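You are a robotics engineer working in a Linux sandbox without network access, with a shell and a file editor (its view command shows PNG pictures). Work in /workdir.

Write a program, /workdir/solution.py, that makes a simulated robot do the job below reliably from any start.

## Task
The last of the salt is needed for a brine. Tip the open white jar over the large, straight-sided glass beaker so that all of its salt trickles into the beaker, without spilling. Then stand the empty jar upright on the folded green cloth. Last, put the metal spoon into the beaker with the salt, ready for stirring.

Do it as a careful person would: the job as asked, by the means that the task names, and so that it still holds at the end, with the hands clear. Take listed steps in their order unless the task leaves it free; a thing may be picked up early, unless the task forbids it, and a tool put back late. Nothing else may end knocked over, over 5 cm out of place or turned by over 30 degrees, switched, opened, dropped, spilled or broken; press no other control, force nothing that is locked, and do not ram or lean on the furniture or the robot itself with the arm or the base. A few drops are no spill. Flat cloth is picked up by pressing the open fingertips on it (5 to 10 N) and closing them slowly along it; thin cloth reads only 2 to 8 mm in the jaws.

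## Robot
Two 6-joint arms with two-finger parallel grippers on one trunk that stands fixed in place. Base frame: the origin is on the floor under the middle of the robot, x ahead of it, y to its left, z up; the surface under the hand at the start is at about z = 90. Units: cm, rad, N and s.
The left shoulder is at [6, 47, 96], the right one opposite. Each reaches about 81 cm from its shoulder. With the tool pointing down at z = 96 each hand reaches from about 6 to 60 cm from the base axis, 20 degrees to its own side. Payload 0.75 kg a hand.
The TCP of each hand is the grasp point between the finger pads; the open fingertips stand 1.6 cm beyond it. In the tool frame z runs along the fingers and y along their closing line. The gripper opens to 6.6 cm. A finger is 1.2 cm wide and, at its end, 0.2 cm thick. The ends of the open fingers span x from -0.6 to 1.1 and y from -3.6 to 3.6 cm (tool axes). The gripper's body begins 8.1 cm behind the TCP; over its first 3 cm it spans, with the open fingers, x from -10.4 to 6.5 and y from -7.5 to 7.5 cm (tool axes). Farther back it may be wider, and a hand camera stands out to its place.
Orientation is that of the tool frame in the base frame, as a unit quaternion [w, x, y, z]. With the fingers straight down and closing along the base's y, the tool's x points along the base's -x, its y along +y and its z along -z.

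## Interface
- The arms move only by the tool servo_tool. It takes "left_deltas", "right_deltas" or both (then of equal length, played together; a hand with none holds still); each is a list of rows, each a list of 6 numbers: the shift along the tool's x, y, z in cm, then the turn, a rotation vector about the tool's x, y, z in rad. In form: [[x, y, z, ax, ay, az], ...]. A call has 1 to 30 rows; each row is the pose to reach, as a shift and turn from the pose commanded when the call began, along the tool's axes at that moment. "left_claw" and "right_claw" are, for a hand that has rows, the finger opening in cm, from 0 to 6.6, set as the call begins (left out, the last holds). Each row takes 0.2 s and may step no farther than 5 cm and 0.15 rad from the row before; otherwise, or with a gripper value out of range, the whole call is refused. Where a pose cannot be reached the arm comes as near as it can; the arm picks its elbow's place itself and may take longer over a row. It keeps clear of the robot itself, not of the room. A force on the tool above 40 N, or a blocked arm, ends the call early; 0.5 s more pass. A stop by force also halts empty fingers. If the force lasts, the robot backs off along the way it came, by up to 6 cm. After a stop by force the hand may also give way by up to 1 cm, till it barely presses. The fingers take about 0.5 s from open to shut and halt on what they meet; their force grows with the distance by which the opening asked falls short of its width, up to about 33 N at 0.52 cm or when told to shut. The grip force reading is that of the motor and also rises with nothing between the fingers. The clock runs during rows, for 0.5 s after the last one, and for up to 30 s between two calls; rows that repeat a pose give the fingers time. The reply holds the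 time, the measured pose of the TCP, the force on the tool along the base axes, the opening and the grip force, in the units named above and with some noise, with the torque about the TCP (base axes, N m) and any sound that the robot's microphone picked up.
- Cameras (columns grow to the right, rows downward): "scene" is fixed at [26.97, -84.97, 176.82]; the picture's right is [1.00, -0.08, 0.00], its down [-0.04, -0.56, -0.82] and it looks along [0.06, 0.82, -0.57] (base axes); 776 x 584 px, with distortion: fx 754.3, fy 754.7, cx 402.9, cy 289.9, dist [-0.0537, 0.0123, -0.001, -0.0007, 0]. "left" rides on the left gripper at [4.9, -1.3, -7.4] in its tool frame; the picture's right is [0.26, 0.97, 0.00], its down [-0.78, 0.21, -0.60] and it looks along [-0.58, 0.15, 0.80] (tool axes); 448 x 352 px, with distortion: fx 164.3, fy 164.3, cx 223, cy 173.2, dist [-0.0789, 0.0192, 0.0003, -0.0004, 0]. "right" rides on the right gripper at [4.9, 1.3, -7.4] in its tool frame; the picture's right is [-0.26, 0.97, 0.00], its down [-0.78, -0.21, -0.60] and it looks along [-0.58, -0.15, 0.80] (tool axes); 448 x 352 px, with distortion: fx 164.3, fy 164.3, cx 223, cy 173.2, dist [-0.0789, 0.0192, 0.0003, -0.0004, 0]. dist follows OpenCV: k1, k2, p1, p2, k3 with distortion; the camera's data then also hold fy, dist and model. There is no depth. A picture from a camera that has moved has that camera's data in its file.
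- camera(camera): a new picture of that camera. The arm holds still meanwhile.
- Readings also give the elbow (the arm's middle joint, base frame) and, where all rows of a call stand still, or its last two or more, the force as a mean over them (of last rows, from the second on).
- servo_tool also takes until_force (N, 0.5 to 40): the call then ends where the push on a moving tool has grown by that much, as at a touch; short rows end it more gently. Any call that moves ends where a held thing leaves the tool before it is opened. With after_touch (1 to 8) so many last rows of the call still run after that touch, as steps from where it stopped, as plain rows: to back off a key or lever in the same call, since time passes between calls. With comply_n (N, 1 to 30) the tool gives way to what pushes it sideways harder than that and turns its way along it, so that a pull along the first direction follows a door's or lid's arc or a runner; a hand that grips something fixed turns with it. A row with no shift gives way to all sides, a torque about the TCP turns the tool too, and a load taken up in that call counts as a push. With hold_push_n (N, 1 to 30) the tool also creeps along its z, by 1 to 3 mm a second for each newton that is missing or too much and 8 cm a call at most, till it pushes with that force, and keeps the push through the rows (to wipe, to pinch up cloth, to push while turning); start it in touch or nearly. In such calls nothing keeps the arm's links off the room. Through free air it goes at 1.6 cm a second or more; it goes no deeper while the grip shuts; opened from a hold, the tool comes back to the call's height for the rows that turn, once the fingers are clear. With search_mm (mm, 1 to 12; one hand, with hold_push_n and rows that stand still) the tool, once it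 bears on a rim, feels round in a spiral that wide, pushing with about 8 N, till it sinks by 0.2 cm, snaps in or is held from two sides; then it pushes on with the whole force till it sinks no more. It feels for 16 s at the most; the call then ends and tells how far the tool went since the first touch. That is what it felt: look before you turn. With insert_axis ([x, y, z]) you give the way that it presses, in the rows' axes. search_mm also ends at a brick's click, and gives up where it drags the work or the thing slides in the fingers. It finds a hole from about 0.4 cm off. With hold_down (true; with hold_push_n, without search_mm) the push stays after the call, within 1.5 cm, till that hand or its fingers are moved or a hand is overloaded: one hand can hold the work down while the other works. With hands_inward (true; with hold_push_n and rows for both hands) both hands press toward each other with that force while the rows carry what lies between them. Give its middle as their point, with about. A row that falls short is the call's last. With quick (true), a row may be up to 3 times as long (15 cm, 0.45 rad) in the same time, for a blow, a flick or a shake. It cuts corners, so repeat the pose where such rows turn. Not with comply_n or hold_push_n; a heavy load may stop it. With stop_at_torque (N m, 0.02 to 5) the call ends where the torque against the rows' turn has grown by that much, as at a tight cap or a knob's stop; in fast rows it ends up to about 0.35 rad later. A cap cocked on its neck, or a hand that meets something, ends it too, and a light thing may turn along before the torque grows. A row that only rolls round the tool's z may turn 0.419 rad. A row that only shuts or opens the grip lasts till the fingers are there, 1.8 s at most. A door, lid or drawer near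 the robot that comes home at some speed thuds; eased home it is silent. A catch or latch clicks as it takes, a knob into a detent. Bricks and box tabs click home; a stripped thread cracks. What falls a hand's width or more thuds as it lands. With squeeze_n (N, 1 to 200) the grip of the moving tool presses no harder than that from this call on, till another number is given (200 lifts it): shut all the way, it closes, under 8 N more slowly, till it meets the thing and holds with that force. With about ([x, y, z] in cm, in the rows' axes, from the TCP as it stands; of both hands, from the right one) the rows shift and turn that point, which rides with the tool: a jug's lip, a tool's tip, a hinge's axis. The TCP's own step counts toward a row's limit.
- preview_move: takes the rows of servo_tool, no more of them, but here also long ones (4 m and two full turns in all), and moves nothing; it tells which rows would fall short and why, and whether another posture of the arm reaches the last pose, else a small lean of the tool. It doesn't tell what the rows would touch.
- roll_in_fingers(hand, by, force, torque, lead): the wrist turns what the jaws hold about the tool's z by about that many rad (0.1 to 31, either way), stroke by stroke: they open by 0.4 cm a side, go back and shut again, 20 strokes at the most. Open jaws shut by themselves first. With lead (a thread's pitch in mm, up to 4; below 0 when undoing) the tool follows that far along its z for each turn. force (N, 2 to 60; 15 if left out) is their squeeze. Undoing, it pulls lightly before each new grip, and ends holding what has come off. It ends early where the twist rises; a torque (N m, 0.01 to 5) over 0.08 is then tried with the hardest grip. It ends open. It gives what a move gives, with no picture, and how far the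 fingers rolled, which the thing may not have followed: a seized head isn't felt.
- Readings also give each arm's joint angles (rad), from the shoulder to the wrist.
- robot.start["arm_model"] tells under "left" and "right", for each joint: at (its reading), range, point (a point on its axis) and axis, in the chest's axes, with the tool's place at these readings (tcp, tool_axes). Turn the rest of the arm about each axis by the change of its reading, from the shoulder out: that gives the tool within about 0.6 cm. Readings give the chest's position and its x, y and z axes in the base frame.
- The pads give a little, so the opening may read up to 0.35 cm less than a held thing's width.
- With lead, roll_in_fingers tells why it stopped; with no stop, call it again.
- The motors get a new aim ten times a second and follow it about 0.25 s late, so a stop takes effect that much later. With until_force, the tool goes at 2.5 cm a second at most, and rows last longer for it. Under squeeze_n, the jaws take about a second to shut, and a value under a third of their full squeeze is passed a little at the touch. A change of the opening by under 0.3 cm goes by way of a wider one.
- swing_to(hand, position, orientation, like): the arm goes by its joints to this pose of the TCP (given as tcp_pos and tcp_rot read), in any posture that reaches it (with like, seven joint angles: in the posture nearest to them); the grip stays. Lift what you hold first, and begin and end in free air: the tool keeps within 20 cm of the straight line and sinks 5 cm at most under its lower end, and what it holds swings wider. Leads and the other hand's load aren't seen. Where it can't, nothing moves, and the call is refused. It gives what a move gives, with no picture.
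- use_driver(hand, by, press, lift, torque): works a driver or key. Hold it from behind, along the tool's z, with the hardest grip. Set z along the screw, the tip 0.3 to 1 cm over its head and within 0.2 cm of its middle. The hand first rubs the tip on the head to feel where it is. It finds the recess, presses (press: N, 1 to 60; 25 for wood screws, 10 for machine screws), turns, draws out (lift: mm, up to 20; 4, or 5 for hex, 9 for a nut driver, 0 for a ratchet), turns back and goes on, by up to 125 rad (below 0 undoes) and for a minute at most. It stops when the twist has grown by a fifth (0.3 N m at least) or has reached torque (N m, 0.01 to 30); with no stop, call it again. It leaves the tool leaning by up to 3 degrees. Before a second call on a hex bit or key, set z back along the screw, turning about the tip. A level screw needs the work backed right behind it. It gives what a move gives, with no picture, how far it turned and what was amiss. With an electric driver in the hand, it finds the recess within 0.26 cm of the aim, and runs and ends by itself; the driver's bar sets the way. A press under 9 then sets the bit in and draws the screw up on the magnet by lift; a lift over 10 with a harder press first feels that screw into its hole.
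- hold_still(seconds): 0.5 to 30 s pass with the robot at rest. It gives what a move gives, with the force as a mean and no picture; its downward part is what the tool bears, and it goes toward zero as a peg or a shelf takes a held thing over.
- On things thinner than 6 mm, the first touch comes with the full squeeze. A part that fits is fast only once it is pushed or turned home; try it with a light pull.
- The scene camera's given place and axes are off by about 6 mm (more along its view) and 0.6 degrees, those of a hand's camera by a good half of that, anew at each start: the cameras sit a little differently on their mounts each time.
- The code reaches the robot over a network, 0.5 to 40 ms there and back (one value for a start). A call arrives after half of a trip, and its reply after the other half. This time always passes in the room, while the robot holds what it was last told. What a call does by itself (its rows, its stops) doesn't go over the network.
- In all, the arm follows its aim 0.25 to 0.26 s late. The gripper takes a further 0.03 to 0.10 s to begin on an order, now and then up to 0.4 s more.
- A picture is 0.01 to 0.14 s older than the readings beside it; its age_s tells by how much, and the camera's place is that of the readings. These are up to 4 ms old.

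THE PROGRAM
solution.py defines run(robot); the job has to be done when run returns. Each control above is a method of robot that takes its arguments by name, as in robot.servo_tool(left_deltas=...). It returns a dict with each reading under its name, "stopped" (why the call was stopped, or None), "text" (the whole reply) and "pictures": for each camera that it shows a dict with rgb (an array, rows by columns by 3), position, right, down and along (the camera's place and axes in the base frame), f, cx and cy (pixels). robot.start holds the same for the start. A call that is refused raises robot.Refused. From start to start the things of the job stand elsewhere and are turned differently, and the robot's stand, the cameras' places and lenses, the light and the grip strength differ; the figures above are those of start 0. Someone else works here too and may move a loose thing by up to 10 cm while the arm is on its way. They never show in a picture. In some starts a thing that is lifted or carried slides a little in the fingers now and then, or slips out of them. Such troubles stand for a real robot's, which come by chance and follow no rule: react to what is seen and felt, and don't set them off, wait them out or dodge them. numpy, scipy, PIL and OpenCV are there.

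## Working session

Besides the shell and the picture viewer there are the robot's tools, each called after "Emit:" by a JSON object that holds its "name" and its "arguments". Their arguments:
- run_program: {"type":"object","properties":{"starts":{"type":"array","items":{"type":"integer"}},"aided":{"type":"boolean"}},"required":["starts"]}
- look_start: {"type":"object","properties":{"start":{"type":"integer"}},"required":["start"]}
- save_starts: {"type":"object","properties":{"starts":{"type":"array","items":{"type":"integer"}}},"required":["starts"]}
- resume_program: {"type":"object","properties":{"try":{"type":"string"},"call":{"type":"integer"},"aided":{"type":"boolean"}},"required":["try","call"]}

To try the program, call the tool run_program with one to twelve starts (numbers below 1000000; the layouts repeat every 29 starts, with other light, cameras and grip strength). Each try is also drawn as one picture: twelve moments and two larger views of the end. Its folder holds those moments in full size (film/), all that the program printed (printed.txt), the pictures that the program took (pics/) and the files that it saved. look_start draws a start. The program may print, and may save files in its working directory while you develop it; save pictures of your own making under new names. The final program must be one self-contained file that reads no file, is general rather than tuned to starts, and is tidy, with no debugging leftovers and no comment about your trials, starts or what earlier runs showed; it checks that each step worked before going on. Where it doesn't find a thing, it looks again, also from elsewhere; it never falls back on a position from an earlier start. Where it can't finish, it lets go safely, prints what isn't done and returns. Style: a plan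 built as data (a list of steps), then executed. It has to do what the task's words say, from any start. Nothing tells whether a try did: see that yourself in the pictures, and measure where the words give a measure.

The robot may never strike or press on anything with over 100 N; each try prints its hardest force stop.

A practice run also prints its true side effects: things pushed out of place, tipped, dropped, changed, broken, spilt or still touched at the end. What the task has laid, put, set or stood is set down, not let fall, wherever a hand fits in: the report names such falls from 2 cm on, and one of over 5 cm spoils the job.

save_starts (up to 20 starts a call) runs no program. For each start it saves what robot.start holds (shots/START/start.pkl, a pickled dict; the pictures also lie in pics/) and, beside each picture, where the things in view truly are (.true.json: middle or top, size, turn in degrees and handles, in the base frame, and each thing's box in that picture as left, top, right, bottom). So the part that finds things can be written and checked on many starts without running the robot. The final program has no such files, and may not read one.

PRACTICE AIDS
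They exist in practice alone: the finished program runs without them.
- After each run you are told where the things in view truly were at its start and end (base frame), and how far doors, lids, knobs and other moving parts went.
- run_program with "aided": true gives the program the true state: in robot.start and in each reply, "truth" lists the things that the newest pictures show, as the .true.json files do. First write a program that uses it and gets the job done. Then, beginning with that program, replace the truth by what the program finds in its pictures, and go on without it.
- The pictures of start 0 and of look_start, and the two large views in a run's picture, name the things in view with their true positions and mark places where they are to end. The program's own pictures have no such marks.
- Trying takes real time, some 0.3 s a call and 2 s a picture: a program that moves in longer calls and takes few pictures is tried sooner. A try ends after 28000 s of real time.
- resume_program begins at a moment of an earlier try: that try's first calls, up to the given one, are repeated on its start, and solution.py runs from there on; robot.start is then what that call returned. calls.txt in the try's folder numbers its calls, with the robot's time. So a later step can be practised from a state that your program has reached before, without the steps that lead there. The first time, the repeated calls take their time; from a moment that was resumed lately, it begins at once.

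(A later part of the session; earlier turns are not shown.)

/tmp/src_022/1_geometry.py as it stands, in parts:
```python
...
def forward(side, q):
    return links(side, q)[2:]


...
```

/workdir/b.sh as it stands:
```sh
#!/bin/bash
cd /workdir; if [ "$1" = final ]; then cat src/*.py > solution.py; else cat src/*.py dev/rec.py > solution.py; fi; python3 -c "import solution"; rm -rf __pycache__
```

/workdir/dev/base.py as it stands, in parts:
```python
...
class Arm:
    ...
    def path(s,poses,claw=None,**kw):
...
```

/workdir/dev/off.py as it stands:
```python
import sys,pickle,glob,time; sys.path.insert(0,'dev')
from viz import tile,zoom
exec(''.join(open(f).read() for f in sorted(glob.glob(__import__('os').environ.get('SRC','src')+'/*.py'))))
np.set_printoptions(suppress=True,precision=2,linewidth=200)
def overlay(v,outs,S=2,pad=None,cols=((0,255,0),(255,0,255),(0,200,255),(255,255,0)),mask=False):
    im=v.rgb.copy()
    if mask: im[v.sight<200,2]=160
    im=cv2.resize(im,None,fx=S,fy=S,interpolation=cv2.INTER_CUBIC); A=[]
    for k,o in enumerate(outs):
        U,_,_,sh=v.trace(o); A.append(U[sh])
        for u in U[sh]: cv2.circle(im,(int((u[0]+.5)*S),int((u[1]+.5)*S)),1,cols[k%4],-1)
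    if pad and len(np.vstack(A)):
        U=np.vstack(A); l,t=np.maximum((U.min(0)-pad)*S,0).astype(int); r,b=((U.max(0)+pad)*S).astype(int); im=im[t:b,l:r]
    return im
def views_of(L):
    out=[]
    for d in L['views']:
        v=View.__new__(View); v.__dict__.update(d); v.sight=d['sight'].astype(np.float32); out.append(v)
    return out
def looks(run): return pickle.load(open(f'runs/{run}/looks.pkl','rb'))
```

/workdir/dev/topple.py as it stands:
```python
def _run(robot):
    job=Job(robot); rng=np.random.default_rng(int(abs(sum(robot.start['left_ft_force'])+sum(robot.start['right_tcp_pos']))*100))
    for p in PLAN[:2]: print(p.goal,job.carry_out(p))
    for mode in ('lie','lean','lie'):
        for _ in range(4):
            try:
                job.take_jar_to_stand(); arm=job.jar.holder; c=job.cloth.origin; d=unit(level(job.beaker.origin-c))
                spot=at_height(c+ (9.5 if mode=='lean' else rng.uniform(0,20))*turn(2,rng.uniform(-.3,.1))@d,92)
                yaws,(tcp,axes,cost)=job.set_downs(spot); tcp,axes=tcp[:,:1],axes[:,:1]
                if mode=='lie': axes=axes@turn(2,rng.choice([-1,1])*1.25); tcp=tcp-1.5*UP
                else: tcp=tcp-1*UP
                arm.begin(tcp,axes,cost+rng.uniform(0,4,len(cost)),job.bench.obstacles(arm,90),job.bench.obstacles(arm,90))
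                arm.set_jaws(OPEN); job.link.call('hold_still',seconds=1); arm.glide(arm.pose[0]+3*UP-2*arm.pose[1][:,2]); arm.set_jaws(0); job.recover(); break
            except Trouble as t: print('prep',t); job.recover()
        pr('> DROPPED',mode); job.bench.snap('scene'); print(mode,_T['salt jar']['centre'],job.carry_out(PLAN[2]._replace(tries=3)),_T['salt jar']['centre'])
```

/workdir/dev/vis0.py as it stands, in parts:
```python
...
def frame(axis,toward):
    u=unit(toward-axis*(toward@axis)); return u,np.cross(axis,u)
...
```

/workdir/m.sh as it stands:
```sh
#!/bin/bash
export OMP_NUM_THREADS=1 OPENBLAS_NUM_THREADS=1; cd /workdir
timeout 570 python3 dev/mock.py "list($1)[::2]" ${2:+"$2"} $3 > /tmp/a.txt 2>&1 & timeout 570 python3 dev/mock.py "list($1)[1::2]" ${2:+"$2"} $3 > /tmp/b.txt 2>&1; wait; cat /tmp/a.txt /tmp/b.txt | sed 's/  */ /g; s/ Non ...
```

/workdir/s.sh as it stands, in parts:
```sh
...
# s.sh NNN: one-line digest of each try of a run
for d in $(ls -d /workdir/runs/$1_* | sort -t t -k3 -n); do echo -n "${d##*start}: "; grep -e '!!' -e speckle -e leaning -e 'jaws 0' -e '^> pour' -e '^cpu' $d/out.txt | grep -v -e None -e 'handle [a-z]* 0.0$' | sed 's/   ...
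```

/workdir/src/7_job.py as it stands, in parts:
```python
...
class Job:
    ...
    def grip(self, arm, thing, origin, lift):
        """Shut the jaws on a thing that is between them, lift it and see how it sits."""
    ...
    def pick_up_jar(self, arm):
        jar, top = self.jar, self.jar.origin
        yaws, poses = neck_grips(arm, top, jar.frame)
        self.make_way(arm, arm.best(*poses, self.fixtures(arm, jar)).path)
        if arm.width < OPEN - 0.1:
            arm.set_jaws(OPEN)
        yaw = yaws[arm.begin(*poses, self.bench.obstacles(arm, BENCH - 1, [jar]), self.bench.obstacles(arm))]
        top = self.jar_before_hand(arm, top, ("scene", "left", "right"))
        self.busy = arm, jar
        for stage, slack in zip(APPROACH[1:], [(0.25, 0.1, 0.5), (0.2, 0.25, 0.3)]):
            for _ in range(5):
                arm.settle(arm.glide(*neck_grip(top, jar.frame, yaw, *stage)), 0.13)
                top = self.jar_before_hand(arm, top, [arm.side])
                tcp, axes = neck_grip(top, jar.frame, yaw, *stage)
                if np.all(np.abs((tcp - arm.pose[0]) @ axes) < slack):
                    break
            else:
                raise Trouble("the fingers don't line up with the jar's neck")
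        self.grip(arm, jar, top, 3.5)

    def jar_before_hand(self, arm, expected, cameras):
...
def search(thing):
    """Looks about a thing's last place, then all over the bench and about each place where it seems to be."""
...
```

```bash
cd /workdir && cat > /tmp/sp.py <<'E'
import glob,re,numpy as np
R=[]
for d in sorted(glob.glob('runs/01[79]_*')+glob.glob('runs/02[0-24-9]*')+glob.glob('runs/0[3-9]*')):
    try: t=open(d+'/out.txt').read()
    except: continue
    for m in re.finditer(r'^> grip (\w+) spoon[^\n]*\n(.*?)(?=^> (?:release|recover))',t,re.S|re.M):
        b=m.group(2); j=re.search(r'jaws 0 (\S+) (\S+)',b); H=re.findall(r'\| S[^|]*held \[([^]]*)\] \[([^]]*)\] w([\d.]+)',b); s=re.search(r'row (\d+)|slipped',b)
        if not H: continue
        ax=np.array(H[0][1].split(),float)
        R.append((bool(s),f"{d[14:]}{m.group(1)[0]} w{j.group(1)}>{H[0][2]} F{float(j.group(2)):.0f} a{float(H[0][0].split()[0]):.1f} l{np.degrees(np.arcsin(ax[2])):.0f}{'+' if ax[0]>0 else '-'} {'L' if 'lay_spoon' in b else 'D'}{s.group(1) if s else ''}"))
for k in (1,0): print(sum(r[0]==k for r in R),' | '.join(r[1] for r in R if r[0]==k).replace('0.','.'))
E
python3 /tmp/sp.py; cat runs/018*/stress.txt runs/016*/stress.txt runs/015*/stress.txt 2>/dev/null | cut -c1-110 | sed 's/stopped in //; s/(.*//' | head -50
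```

```text
13 12r w.19>.19 F22 a-.3 l-11+ LNone | 17r w.68>.68 F27 a-3.5 l26+ D11 | 43r w.7>.7 F29 a-3.0 l29+ D12 | 22l w.66>.66 F33 a-2.8 l31- D11 | 28r w.67>.67 F33 a-2.9 l32+ D9 | 39l w.68>.68 F21 a-2.8 l30+ D11 | 101r w.57>.57 F33 a-1.1 l-11+ L11 | 101r w.5>.5 F33 a-.1 l-3+ L8 | 102l w.69>.69 F29 a-2.7 l30- D9 | 107r w.65>.65 F27 a-2.6 l49- D9 | 117r w.55>.55 F31 a-.9 l32+ L16 | 117r w.44>.44 F31 a1.1 l-1+ L19 | 117l w.63>.63 F31 a-3.0 l29+ D9
78 31r w.91>.49 F21 a-2.3 l15- D | 31r w.68>.67 F21 a-3.4 l33+ D | 34r w.67>.67 F30 a-3.0 l30- D | 40r w.7>.7 F23 a-3.0 l16+ D | 41l w.46>.46 F27 a.3 l-50- L | 41r w.66>.66 F27 a-2.8 l15+ D | 43r w.65>.65 F29 a-2.5 l18+ D | 47r w.72>.71 F21 a-3.1 l32+ D | 50r w.53>.19 F33 a-1.2 l-31- L | 50l w.63>.63 F33 a-3.2 l32- D | 50l w.67>.67 F33 a-3.0 l28+ D | 51r w.67>.67 F31 a-3.2 l12+ D | 52r w.65>.64 F27 a-2.5 l1- L | 52r w.68>.68 F27 a-3.0 l31+ D | 53r w.69>.69 F33 a-3.0 l15+ D | 54r w.69>.69 F33 a-3.1 l30+ D | 55l w.68>.68 F33 a-2.9 l29+ D | 12l w.57>.57 F22 a-1.0 l49+ L | 12r w.68>.67 F22 a-3.1 l14+ D | 13r w.59>.59 F22 a-.9 l-1+ L | 13r w.7>.7 F22 a-2.8 l13+ D | 17r w.57>.57 F27 a.2 l17- L | 17l w.63>.63 F26 a-3.0 l29+ D | 18r w.65>.65 F34 a-2.9 l31+ D | 43r w.59>.55 F29 a-1.6 l-16+ L | 43l w.67>.67 F29 a-2.8 l30+ D | 48r w.65>.65 F33 a-3.1 l15+ D | 56r w.68>.68 F28 a-2.8 l33- D | 1r w.55>.55 F33 a-1.0 l13+ L | 1l w.65>.65 F33 a-3.0 l31+ D | 13r w.58>.58 F22 a-1.2 l-0+ L | 13r w.71>.71 F22 a-2.6 l30+ D | 14r w.49>.49 F32 a-.1 l-13+ L | 14r w.69>.69 F31 a-2.9 l17+ D | 15l w.68>.68 F31 a-3.0 l30- D | 22l w.67>.66 F33 a-2.9 l18+ D | 23r w.34>.34 F33 a1.4 l13+ L | 23r w.68>.68 F32 a-3.2 l29+ D | 24r w.67>.67 F27 a-3.1 l17+ D | 25r w.59>.58 F20 a-1.5 l21+ D | 26l w.64>.64 F33 a-2.8 l29+ D | 28r w.63>.63 F33 a-2.7 l29- D | 28r w.62>.62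 F33 a-2.2 l31+ D | 39l w.67>.67 F21 a-3.0 l13+ D | 39l w.69>.69 F21 a-2.3 l2+ D | 57r w.72>.72 F26 a-3.1 l33- D | 100r w.51>.51 F33 a-.1 l-1+ L | 100r w.68>.68 F33 a-2.9 l19+ D | 101l w.19>.19 F33 a-.7 l22+ L | 101l w.65>.65 F33 a-3.0 l31+ D | 102l w.66>.66 F29 a-2.8 l33- D | 103l w.45>.45 F23 a1.2 l-25+ L | 103r w.68>.68 F23 a-3.0 l32+ D | 104r w.69>.69 F33 a-3.0 l15- D | 105r w.7>.7 F33 a-2.9 l31+ D | 106r w.69>.69 F33 a-5.1 l1+ D | 107r w.44>.43 F27 a.9 l-12+ L | 107r w.7>.7 F26 a-3.0 l30- D | 108r w.19>.19 F33 a-1.2 l-29+ L | 108l w.67>.67 F33 a-3.0 l29+ D | 109r w.7>.7 F20 a-2.6 l16+ D | 110r w.57>.57 F33 a-1.3 l14- L | 110r w.68>.68 F32 a-3.0 l31+ D | 111r w.68>.68 F33 a-2.9 l17+ D | 112r w.7>.7 F22 a-3.1 l31+ D | 113l w.64>.64 F33 a-2.5 l42+ D | 114r w.69>.69 F33 a-3.0 l30- D | 116l w.68>.68 F28 a-3.0 l29+ D | 117l w.68>.68 F32 a-3.0 l34+ D | 118r w.57>.55 F28 a-1.0 l8+ L | 118r w.69>.69 F28 a-3.0 l31+ D | 119r w.49>.48 F33 a-.1 l-10+ L | 119r w.7>.7 F33 a-2.8 l14+ D | 120r w.67>.67 F33 a-3.0 l15+ D | 122r w.56>.56 F32 a-1.0 l1- L | 122r w.7>.7 F32 a-3.0 l30+ D | 123r w.51>.51 F21 a-.1 l-4+ L | 123r w.67>.67 F22 a-2.9 l29+ D
200:  !row 9 
10: r -1.2/12/-1/-1 F9.2 w0.64 0.64 0.64 0.62 0.23 0.23 0.22
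200:  !the jaws shut to 1.16 cm, which doesn't fit the spoon
10: r -2.9/15/-1/1 F15.8 w0.68 0.67 0.67 0.67 0.16 0.16 0.16
200:  !the jaws shut to 0.97 cm, which doesn't fit the spoon
10: r -2.7/31/-0/-1 F16.9 w0.67 0.67 0.67 0.66 0.2 0.2 0.2
10: l -2.8/31/-0/-1 F17.3 w0.66 !row 8 
200: l -2.7/31/0/-1 F32.5 w0.66 0.66 0.66 0.66 0.66 0.66 0.59
10:  !row 9 
200:  !the jaws shut to 0.94 cm, which doesn't fit the spoon
10: l -2.6/31/0/-1 F13.6 w0.72 0.72 0.72 0.72 0.71 0.71 0.71
200: l -2.8/31/-0/-1 F32.9 w0.67 0.67 0.67 0.64 0.64 0.64 0.62
200: r -2.3/25/-15/-1 F26.8 w0.15 0.15 0.15 0.15 0.15 0.15 0.15
10: r -2.7/31/-1/-1 F18.2 w0.69 0.68 0.18 0.18 0.18 0.18 0.18
200:  !no arm can take the spoon as it lies
10:  !no arm can take the spoon as it lies
200:  !no arm can take the spoon as it lies
10: r -2.9/15/1/1 F14.5 w0.67 0.67 !row 13 
10: r -0.3/-1/-1/-1 F9.3 w0.56 0.56 0.56 0.56 0.56 0.56 0.56
200: r -2.7/30/-0/-1 F28.8 w0.68 0.65 0.62 0.61 0.61 0.61 0.59
10: r -2.8/31/-0/-1 F20.7 w0.69 0.69 0.69 0.7 0.7 0.67 0.67
200: r -2.8/31/-0/-1 F29.1 w0.66 0.66 0.66 0.66 0.66 0.63 0.61
10:  !the spoon or the beaker is no longer where it was
200: r -2.9/31/-0/-1 F28.7 w0.65 0.65 0.65 0.65 0.65 0.65 0.65
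-3.0:  !e held thing left the tool; the commanded pose is now the measured one
-2.2: r -2.3/15/-0/-1 w0.63 [-0.4 -0.8 -0. ] | w0.18 [-0.  -0.2 -1.1] | w0.18 [-0.  -0.2 -1.1]
-1.4: r -1.6/30/0/1 w0.64 [ 0.5  0.8 -0. ] | w0.64 [ 0.   0.4 -0.8] | w0.64 [-0.   0.3 -0.8]
-3.0: r -3.1/30/0/1 w0.67 [0.5 0.6 0.1] | w0.67 [ 0.1 -0.1 -0.7] | w0.67 [ 0.1 -0.1 -0.7]
-2.2: r -2.2/30/0/1 w0.66 [0.6 0.6 0. ] | w0.66 [ 0.1  0.4 -0.7] | w0.66 [ 0.1  0.3 -0.8]
-1.4: r -1.4/30/0/1 w0.62 [0.5 0.6 0. ] | w0.62 [ 0.1  0.2 -0.8] | w0.62 [-0.   0.3 -0.7]
-3.0: r -3.0/30/0/1 w0.71 [ 0.4  0.7 -0. ] | w0.71 [ 0.1 -0.3 -0.7] | w0.71 [ 0.2 -0.2 -0.7]
-2.2: r -2.3/30/0/1 w0.7 [0.4 0.6 0.1] | w0.7 [ 0.  -0.3 -0.5] | w0.7 [ 0.1 -0.3 -0.6]
-1.4:  !e held thing left the tool; the commanded pose is now the measured one
-3.0: l -2.8/30/0/-1 w0.68 [ 0.   0.2 -0. ] !e held thing left the tool; the commanded pose is now the measure
-2.2: l -2.1/30/0/1 w0.61 [ 0.1  0.  -0. ] | w0.61 [-0.2  0.3 -0.3] | w0.61 [-0.2  0.3 -0.2]
-1.4: l -1.3/31/-0/1 w0.58 [ 0.5 -0.1 -0. ] | w0.58 [ 0.3  0.3 -0.3] | w0.58 [ 0.4  0.3 -0.3]
-3.0: l -2.8/31/-0/1 w0.67 [ 0.3 -0.1 -0.1] | w0.67 [ 0.3  0.3 -0.2] | w0.67 [ 0.2  0.2 -0.1]
-2.2: l -2.0/30/-0/1 w0.63 [ 0.1 -0.1  0.1] | w0.63 [ 0.3  0.3 -0.1] | w0.63 [0.3 0.4 0. ]
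-1.4: l -1.3/30/-0/1 w0.6 [ 0.3 -0.1 -0. ] | w0.6 [ 0.4  0.3 -0.1] | w0.6 [ 0.4  0.3 -0. ]
-3.0: l -2.9/30/-0/1 w0.66 [ 0.1 -0.   0. ] | w0.69 [ 0.1  0.4 -0.1] | w0.69 [ 0.1  0.5 -0.1]
-2.2: l -2.1/30/-0/1 w0.65 [ 0.1 -0.2  0.1] | w0.65 [0.5 0.4 0. ] | w0.65 [0.3 0.4 0.1]
-1.4: l -1.3/31/-0/1 w0.57 [ 0.1 -0.2  0.1] | w0.59 [0.2 0.5 0.1] | w0.59 [0.2 0.5 0.1]
-3.0:  !the spoon or the beaker is no longer where it was
-2.2: r -1.3/-0/-8/1 w0.55 [ 0.1 -0.   0. ] | w0.55 [ 0.1  0.1 -0. ] | w0.55 [ 0.2  0.1 -0.1]
-1.4: r -1.4/30/0/1 w0.59 [-0.5  0.  -0.6] | w0.59 [ 0.1 -0.4 -0.4] | w0.59 [-0.1 -0.4 -0.4]
-3.0: r -2.8/31/0/1 w0.65 [-0.2  0.3  0. ] | w0.65 [ 0.  -0.2 -0. ] | w0.65 [-0.1 -0.3 -0. ]
-2.2: r -2.1/30/0/1 w0.63 [-0.2  0.2 -0.1] !e held thing left the tool; the commanded pose is now the measured
-1.4: r -1.2/30/0/1 w0.6 [0.1 0.2 0. ] | w0.6 [ 0.1 -0.2 -0. ] | w0.6 [ 0.2 -0.2  0. ]
-3.0: r -2.8/31/-0/1 w0.67 [-0.3  0.1  0.1] !e held thing left the tool; the commanded pose is now the measure
-2.2:  !e held thing left the tool; the commanded pose is now the measured one
```

```bash
cd /workdir && cat > /tmp/sp2.py <<'E'
exec(open('dev/off.py').read()); import re
from collections import defaultdict
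R=defaultdict(list)
for d in sorted(glob.glob('runs/01[2-9]_*')+glob.glob('runs/02[0-24-9]*')+glob.glob('runs/0[3-9]*')):
    try: t=open(d+'/out.txt').read()
    except: continue
    if glob.glob(d+'/stress.txt') and '200:' in open(d+'/stress.txt').read(): continue
    for m in re.finditer(r' q \[([^]]*)\]\n> grip (\w+) spoon[^\n]*\n(.*?)(?=^> (?:release|recover))',t,re.S|re.M):
        b=m.group(3); j=re.search(r'jaws 0 (\S+) (\S+)',b); s=re.search(r'left the tool|slipped',b)
        if 'fit the spoon' in b: continue
        tcp,ax=forward(m.group(2),np.array(m.group(1).split(),float)); lean=round(np.degrees(np.arcsin(ax[2,0]))/15)*15
        R[lean,float(j.group(1))>.615].append(('lift' if 'held [' not in b else 'way') if s else 'ok')
for k in sorted(R): print(k,{x:R[k].count(x) for x in ('ok','lift','way')})
E
python3 /tmp/sp2.py
```

```text
(-45, True) {'ok': 0, 'lift': 0, 'way': 1}
(-30, False) {'ok': 3, 'lift': 0, 'way': 0}
(-30, True) {'ok': 12, 'lift': 0, 'way': 3}
(-15, False) {'ok': 8, 'lift': 2, 'way': 1}
(-15, True) {'ok': 3, 'lift': 1, 'way': 0}
(0, False) {'ok': 11, 'lift': 1, 'way': 3}
(0, True) {'ok': 4, 'lift': 0, 'way': 1}
(15, False) {'ok': 4, 'lift': 2, 'way': 1}
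(15, True) {'ok': 19, 'lift': 1, 'way': 1}
(30, False) {'ok': 10, 'lift': 1, 'way': 0}
(30, True) {'ok': 47, 'lift': 4, 'way': 8}
(45, False) {'ok': 2, 'lift': 0, 'way': 0}
```

```bash
cd /workdir && ./m.sh 'range(29)' '[None]' | tail -5; sed -i "s/for mode in ('lie','lean','lie')/for mode in ('lean','lie','lean')/" dev/topple.py; cat src/*.py dev/rec.py dev/topple.py > solution.py; python3 -c "import solution"
```

```text
(no output)
```

Emit:
{"name": "run_program", "arguments": {"starts": [115,121,109,104,118], "aided": true}}

```text
start 115: the program ran to its end; ended at 307 s after 214 calls; force stops 0; side effects: salt jar tipped; salt jar was dropped, not set down; picture: runs/024_start115/film.png
truly, at the start (base frame, cm): salt jar middle [35.9, 5.1, 94.1], turned 105.0 degrees; large beaker middle [46.1, -7.8, 95.6], turned -162.0 degrees; folded cleaning cloth middle [45.0, 25.4, 91.0], turned -127.0 degrees; sample spoon middle [30.6, -9.2, 90.7], turned 62.0 degrees; analytical balance door middle [38.2, -35.2, 111.8], turned to 0.0 degrees (shut 0.0, open 100.0); analytical balance tare key middle [29.0, -40.0, 95.6], slid to -0.0 (shut 0.0, open 0.2); plastic beaker middle [39.0, -73.0, 95.6], turned 100.0 degrees; analytical balance middle [43.8, -35.0, 109.2], turned 0.0 degrees; analytical balance weighing pan middle [47.0, -35.0, 97.0], slid to -0.0 (shut 0.0, open 0.1); standards drawer middle [41.5, 38.3, 74.7], slid to 0.0 (shut 0.0, open 38.0)
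truly, at the end (base frame, cm): salt jar middle [37.7, -2.5, 94.0], turned 30.0 degrees; large beaker middle [46.1, -7.8, 95.6], turned -162.0 degrees; folded cleaning cloth middle [45.0, 25.4, 91.0], turned -127.0 degrees; sample spoon middle [30.9, -9.5, 90.7], turned 67.0 degrees; analytical balance door middle [38.2, -35.2, 111.8], turned to 0.0 degrees (shut 0.0, open 100.0); analytical balance tare key middle [29.0, -40.0, 95.6], slid to -0.0 (shut 0.0, open 0.2); analytical balance middle [43.8, -35.0, 109.2], turned 0.0 degrees; analytical balance weighing pan middle [47.0, -35.0, 97.0], slid to -0.0 (shut 0.0, open 0.1); lid middle [53.5, 3.0, 90.7], turned 2.0 degrees; archive drawer middle [41.5, -21.5, 74.7], slid to 0.0 (shut 0.0, open 38.0); standards drawer middle [41.5, 38.3, 74.7], slid to 0.0 (shut 0.0, open 38.0)
truly, parts that move: analytical balance door turns from 0 (shut) to 100 (open) degrees: 0 at the start, 0 to 0 on the way, 0 at the end; analytical balance tare key slides from 0 (shut) to 2 (open) mm: -0 at the start, -0 to -0 on the way, -0 at the end; analytical balance weighing pan slides from 0 (shut) to 1 (open) mm: -0 at the start, -0 to -0 on the way, -0 at the end; standards drawer slides from 0 (shut) to 380 (open) mm: 0 at the start, 0 to 0 on the way, 0 at the end; archive drawer slides from 0 (shut) to 380 (open) mm: 0 at the start, 0 to 0 on the way, 0 at the end
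find the things on the bench True
pour the salt into the beaker True
lean [39.8, 9.7, 94.0] True [45.1, 25.5, 96.2]
To stand the jar on the cloth: the right arm has no clear way there.
To stand the jar on the cloth: the right arm has no clear way there.
To stand the jar on the cloth: the right arm has no clear way there.
lie [37.7, -2.5, 94.0] False [37.7, -2.5, 94.0]
prep the right arm has no clear way there
prep the right arm has no clear way there
prep the right arm has no clear way there
prep the right arm has no clear way there
To stand the jar on the cloth: the right arm has no clear way there.
To stand the jar on the cloth: the right arm has no clear way there.
To stand the jar on the cloth: the right arm has no clear way there.
lean [37.7, -2.5, 94.0] False [37.7, -2.5, 94.0]

start 121: the program ran to its end; ended at 267 s after 218 calls; force stops 0; side effects: salt jar tipped; picture: runs/024_start121/film.png
truly, at the start (base frame, cm): salt jar middle [44.5, 8.3, 94.1], turned -128.0 degrees; large beaker middle [59.4, -11.7, 95.6], turned -155.0 degrees; folded cleaning cloth middle [70.0, 32.7, 91.0], turned -86.0 degrees; sample spoon middle [40.1, -9.5, 90.7], turned 53.0 degrees; analytical balance door middle [43.2, -40.2, 111.8], turned to 0.0 degrees (shut 0.0, open 100.0); analytical balance tare key middle [34.0, -45.0, 95.6], slid to -0.0 (shut 0.0, open 0.2); analytical balance middle [48.8, -40.0, 109.2], turned 0.0 degrees; analytical balance weighing pan middle [52.0, -40.0, 97.0], slid to -0.0 (shut 0.0, open 0.1); plastic beaker middle [44.0, -78.0, 95.6], turned 100.0 degrees
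truly, at the end (base frame, cm): salt jar middle [69.6, 17.6, 94.0], turned -173.0 degrees; large beaker middle [59.4, -11.7, 95.6], turned -155.0 degrees; folded cleaning cloth middle [70.0, 32.7, 91.0], turned -86.0 degrees; sample spoon middle [40.1, -9.5, 90.7], turned 53.0 degrees; analytical balance door middle [43.2, -40.2, 111.8], turned to 0.0 degrees (shut 0.0, open 100.0); analytical balance middle [48.8, -40.0, 109.2], turned 0.0 degrees; analytical balance weighing pan middle [52.0, -40.0, 97.0], slid to -0.0 (shut 0.0, open 0.1); analytical balance tare key middle [34.0, -45.0, 95.6], slid to -0.0 (shut 0.0, open 0.2); lid middle [69.7, 9.0, 90.7], turned -1.0 degrees
truly, parts that move: analytical balance door turns from 0 (shut) to 100 (open) degrees: 0 at the start, 0 to 0 on the way, 0 at the end; analytical balance tare key slides from 0 (shut) to 2 (open) mm: -0 at the start, -0 to -0 on the way, -0 at the end; analytical balance weighing pan slides from 0 (shut) to 1 (open) mm: -0 at the start, -0 to -0 on the way, -0 at the end; standards drawer slides from 0 (shut) to 380 (open) mm: 0 at the start, 0 to 0 on the way, 0 at the end; archive drawer slides from 0 (shut) to 380 (open) mm: 0 at the start, 0 to 0 on the way, 0 at the end
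find the things on the bench True
pour the salt into the beaker True
To stand the jar on the cloth: the left arm has no clear way there.
To stand the jar on the cloth: the jar is no longer where it was.
To stand the jar on the cloth: the right arm has no clear way there.
lean [65.2, 17.1, 94.0] False [69.6, 17.6, 94.0]
prep the right arm has no clear way there
prep the right arm has no clear way there
prep the right arm has no clear way there
prep the right arm has no clear way there
To stand the jar on the cloth: the right arm has no clear way there.
To stand the jar on the cloth: the right arm has no clear way there.
To stand the jar on the cloth: the right arm has no clear way there.
lie [69.6, 17.6, 94.0] False [69.6, 17.6, 94.0]
prep the right arm has no clear way there
prep the right arm has no clear way there
prep the right arm has no clear way there
prep the right arm has no clear way there
To stand the jar on the cloth: the right arm has no clear way there.
To stand the jar on the cloth: the right arm has no clear way there.
To stand the jar on the cloth: the right arm has no clear way there.
lean [69.6, 17.6, 94.0] False [69.6, 17.6, 94.0]

start 109: the program ran to its end; ended at 343 s after 243 calls; force stops 0; side effects: none; picture: runs/024_start109/film.png
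truly, at the start (base frame, cm): salt jar middle [36.3, 8.1, 94.1], turned 46.0 degrees; large beaker middle [49.3, -6.7, 95.6], turned -5.0 degrees; folded cleaning cloth middle [54.8, 42.9, 91.0], turned -62.0 degrees; sample spoon middle [37.6, -9.6, 90.7], turned -56.0 degrees; analytical balance door middle [43.2, -40.2, 111.8], turned to 0.0 degrees (shut 0.0, open 100.0); analytical balance tare key middle [34.0, -45.0, 95.6], slid to -0.0 (shut 0.0, open 0.2); analytical balance middle [48.8, -40.0, 109.2], turned 0.0 degrees; analytical balance weighing pan middle [52.0, -40.0, 97.0], slid to -0.0 (shut 0.0, open 0.1); plastic beaker middle [44.0, -78.0, 95.6], turned 100.0 degrees
truly, at the end (base frame, cm): salt jar middle [54.9, 42.4, 96.2], turned 45.0 degrees; large beaker middle [49.3, -6.7, 95.6], turned -5.0 degrees; folded cleaning cloth middle [54.8, 42.9, 91.0], turned -61.0 degrees; sample spoon middle [37.6, -9.6, 90.7], turned -56.0 degrees; analytical balance door middle [43.2, -40.2, 111.8], turned to 0.0 degrees (shut 0.0, open 100.0); analytical balance middle [48.8, -40.0, 109.2], turned 0.0 degrees; analytical balance weighing pan middle [52.0, -40.0, 97.0], slid to -0.0 (shut 0.0, open 0.1); standards drawer middle [46.5, 33.3, 74.7], slid to 0.0 (shut 0.0, open 38.0); lid middle [61.6, 10.0, 90.7], turned 0.0 degrees; archive drawer middle [46.5, -26.5, 74.7], slid to 0.0 (shut 0.0, open 38.0)
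truly, parts that move: analytical balance door turns from 0 (shut) to 100 (open) degrees: 0 at the start, 0 to 0 on the way, 0 at the end; analytical balance tare key slides from 0 (shut) to 2 (open) mm: -0 at the start, -0 to -0 on the way, -0 at the end; analytical balance weighing pan slides from 0 (shut) to 1 (open) mm: -0 at the start, -0 to -0 on the way, -0 at the end; standards drawer slides from 0 (shut) to 380 (open) mm: 0 at the start, 0 to 0 on the way, 0 at the end; archive drawer slides from 0 (shut) to 380 (open) mm: 0 at the start, 0 to 0 on the way, 0 at the end
find the things on the bench True
pour the salt into the beaker True
lean [54.8, 26.6, 94.0] True [54.6, 42.7, 96.2]
To stand the jar on the cloth: the jar is no longer where it was.
lie [58.7, 29.4, 94.1] True [54.8, 42.9, 96.2]
lean [57.6, 26.6, 94.0] True [54.9, 42.4, 96.2]

start 104: the program ran to its end; ended at 366 s after 255 calls; force stops 0; side effects: none; picture: runs/024_start104/film.png
truly, at the start (base frame, cm): salt jar middle [46.9, 18.7, 94.1], turned -155.0 degrees; large beaker middle [52.1, 3.4, 95.6], turned -42.0 degrees; folded cleaning cloth middle [41.7, 49.1, 91.0], turned 152.0 degrees; sample spoon middle [42.6, -11.2, 90.7], turned 90.0 degrees; analytical balance door middle [48.2, -35.2, 111.8], turned to 0.0 degrees (shut 0.0, open 100.0); analytical balance middle [53.8, -35.0, 109.2], turned 0.0 degrees; analytical balance weighing pan middle [57.0, -35.0, 97.0], slid to -0.0 (shut 0.0, open 0.1); plastic beaker middle [49.0, -73.0, 95.6], turned 100.0 degrees
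truly, at the end (base frame, cm): salt jar middle [41.7, 48.6, 96.2], turned 31.0 degrees; large beaker middle [52.1, 3.4, 95.6], turned -42.0 degrees; folded cleaning cloth middle [41.7, 49.2, 91.0], turned 153.0 degrees; sample spoon middle [42.6, -11.2, 90.7], turned 90.0 degrees; lid middle [57.7, 15.0, 90.7], turned 0.0 degrees; standards drawer middle [51.5, 38.3, 74.7], slid to 0.0 (shut 0.0, open 38.0); analytical balance door middle [48.2, -35.2, 111.8], turned to 0.0 degrees (shut 0.0, open 100.0)
truly, parts that move: analytical balance door turns from 0 (shut) to 100 (open) degrees: 0 at the start, 0 to 0 on the way, 0 at the end; analytical balance weighing pan slides from 0 (shut) to 1 (open) mm: -0 at the start, -0 to -0 on the way, -0 at the end; standards drawer slides from 0 (shut) to 380 (open) mm: 0 at the start, 0 to 0 on the way, 0 at the end; archive drawer slides from 0 (shut) to 380 (open) mm: 0 at the start, 0 to 0 on the way, 0 at the end; analytical balance tare key slides from 0 (shut) to 2 (open) mm: -0 at the start, -0 to -0 on the way, -0 at the end
find the things on the bench True
pour the salt into the beaker True
lean [40.4, 37.5, 95.1] True [41.8, 48.6, 96.2]
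lie [47.5, 33.0, 94.1] True [41.6, 48.8, 96.2]
lean [41.7, 32.6, 94.0] True [41.7, 48.6, 96.2]

start 118: the program ran to its end; ended at 378 s after 274 calls; force stops 0; side effects: none; picture: runs/024_start118/film.png
truly, at the start (base frame, cm): salt jar middle [44.4, 19.4, 94.1], turned 123.0 degrees; large beaker middle [55.7, -4.9, 95.6], turned 100.0 degrees; folded cleaning cloth middle [48.4, 38.3, 91.0], turned -160.0 degrees; sample spoon middle [36.8, -11.9, 90.7], turned 132.0 degrees; analytical balance door middle [43.2, -35.2, 111.8], turned to 0.0 degrees (shut 0.0, open 100.0); analytical balance tare key middle [34.0, -40.0, 95.6], slid to -0.0 (shut 0.0, open 0.2); analytical balance middle [48.8, -35.0, 109.2], turned 0.0 degrees; analytical balance weighing pan middle [52.0, -35.0, 97.0], slid to -0.0 (shut 0.0, open 0.1); plastic beaker middle [44.0, -73.0, 95.6], turned 100.0 degrees
truly, at the end (base frame, cm): salt jar middle [48.4, 38.1, 96.2], turned 169.0 degrees; large beaker middle [55.7, -4.9, 95.6], turned 100.0 degrees; folded cleaning cloth middle [48.4, 38.4, 91.0], turned -160.0 degrees; sample spoon middle [36.8, -11.9, 90.7], turned 132.0 degrees; analytical balance door middle [43.2, -35.2, 111.8], turned to 0.0 degrees (shut 0.0, open 100.0); analytical balance middle [48.8, -35.0, 109.2], turned 0.0 degrees; analytical balance weighing pan middle [52.0, -35.0, 97.0], slid to -0.0 (shut 0.0, open 0.1); lid middle [58.0, 5.0, 90.7], turned 0.0 degrees
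truly, parts that move: analytical balance door turns from 0 (shut) to 100 (open) degrees: 0 at the start, 0 to 0 on the way, 0 at the end; analytical balance tare key slides from 0 (shut) to 2 (open) mm: -0 at the start, -0 to -0 on the way, -0 at the end; analytical balance weighing pan slides from 0 (shut) to 1 (open) mm: -0 at the start, -0 to -0 on the way, -0 at the end; standards drawer slides from 0 (shut) to 380 (open) mm: 0 at the start, 0 to 0 on the way, 0 at the end; archive drawer slides from 0 (shut) to 380 (open) mm: 0 at the start, 0 to 0 on the way, 0 at the end
find the things on the bench True
pour the salt into the beaker True
lean [47.7, 26.4, 95.0] True [48.2, 37.8, 96.2]
To stand the jar on the cloth: the left arm did not get there: stopped in row 8 (left hand): the held thing left the tool; the commanded pose is now the measured one.
lie [47.0, 22.1, 94.1] True [48.3, 37.8, 96.2]
lean [49.3, 26.5, 95.0] True [48.4, 38.1, 96.2]
```

```bash
cd /workdir && python3 - <<'E'
import sys; sys.path.insert(0,'dev'); from ed import *
sub('7','''        self.grip(arm, jar, top, 3.5)
''','''        if jar.frame[2, 2] < 0.5 and not self.tipped:
            print("The jar has fallen over with its salt in it; some may be spilt.")
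        self.grip(arm, jar, top, 3.5)
''')
E
./b.sh
```

```text
(no output)
```

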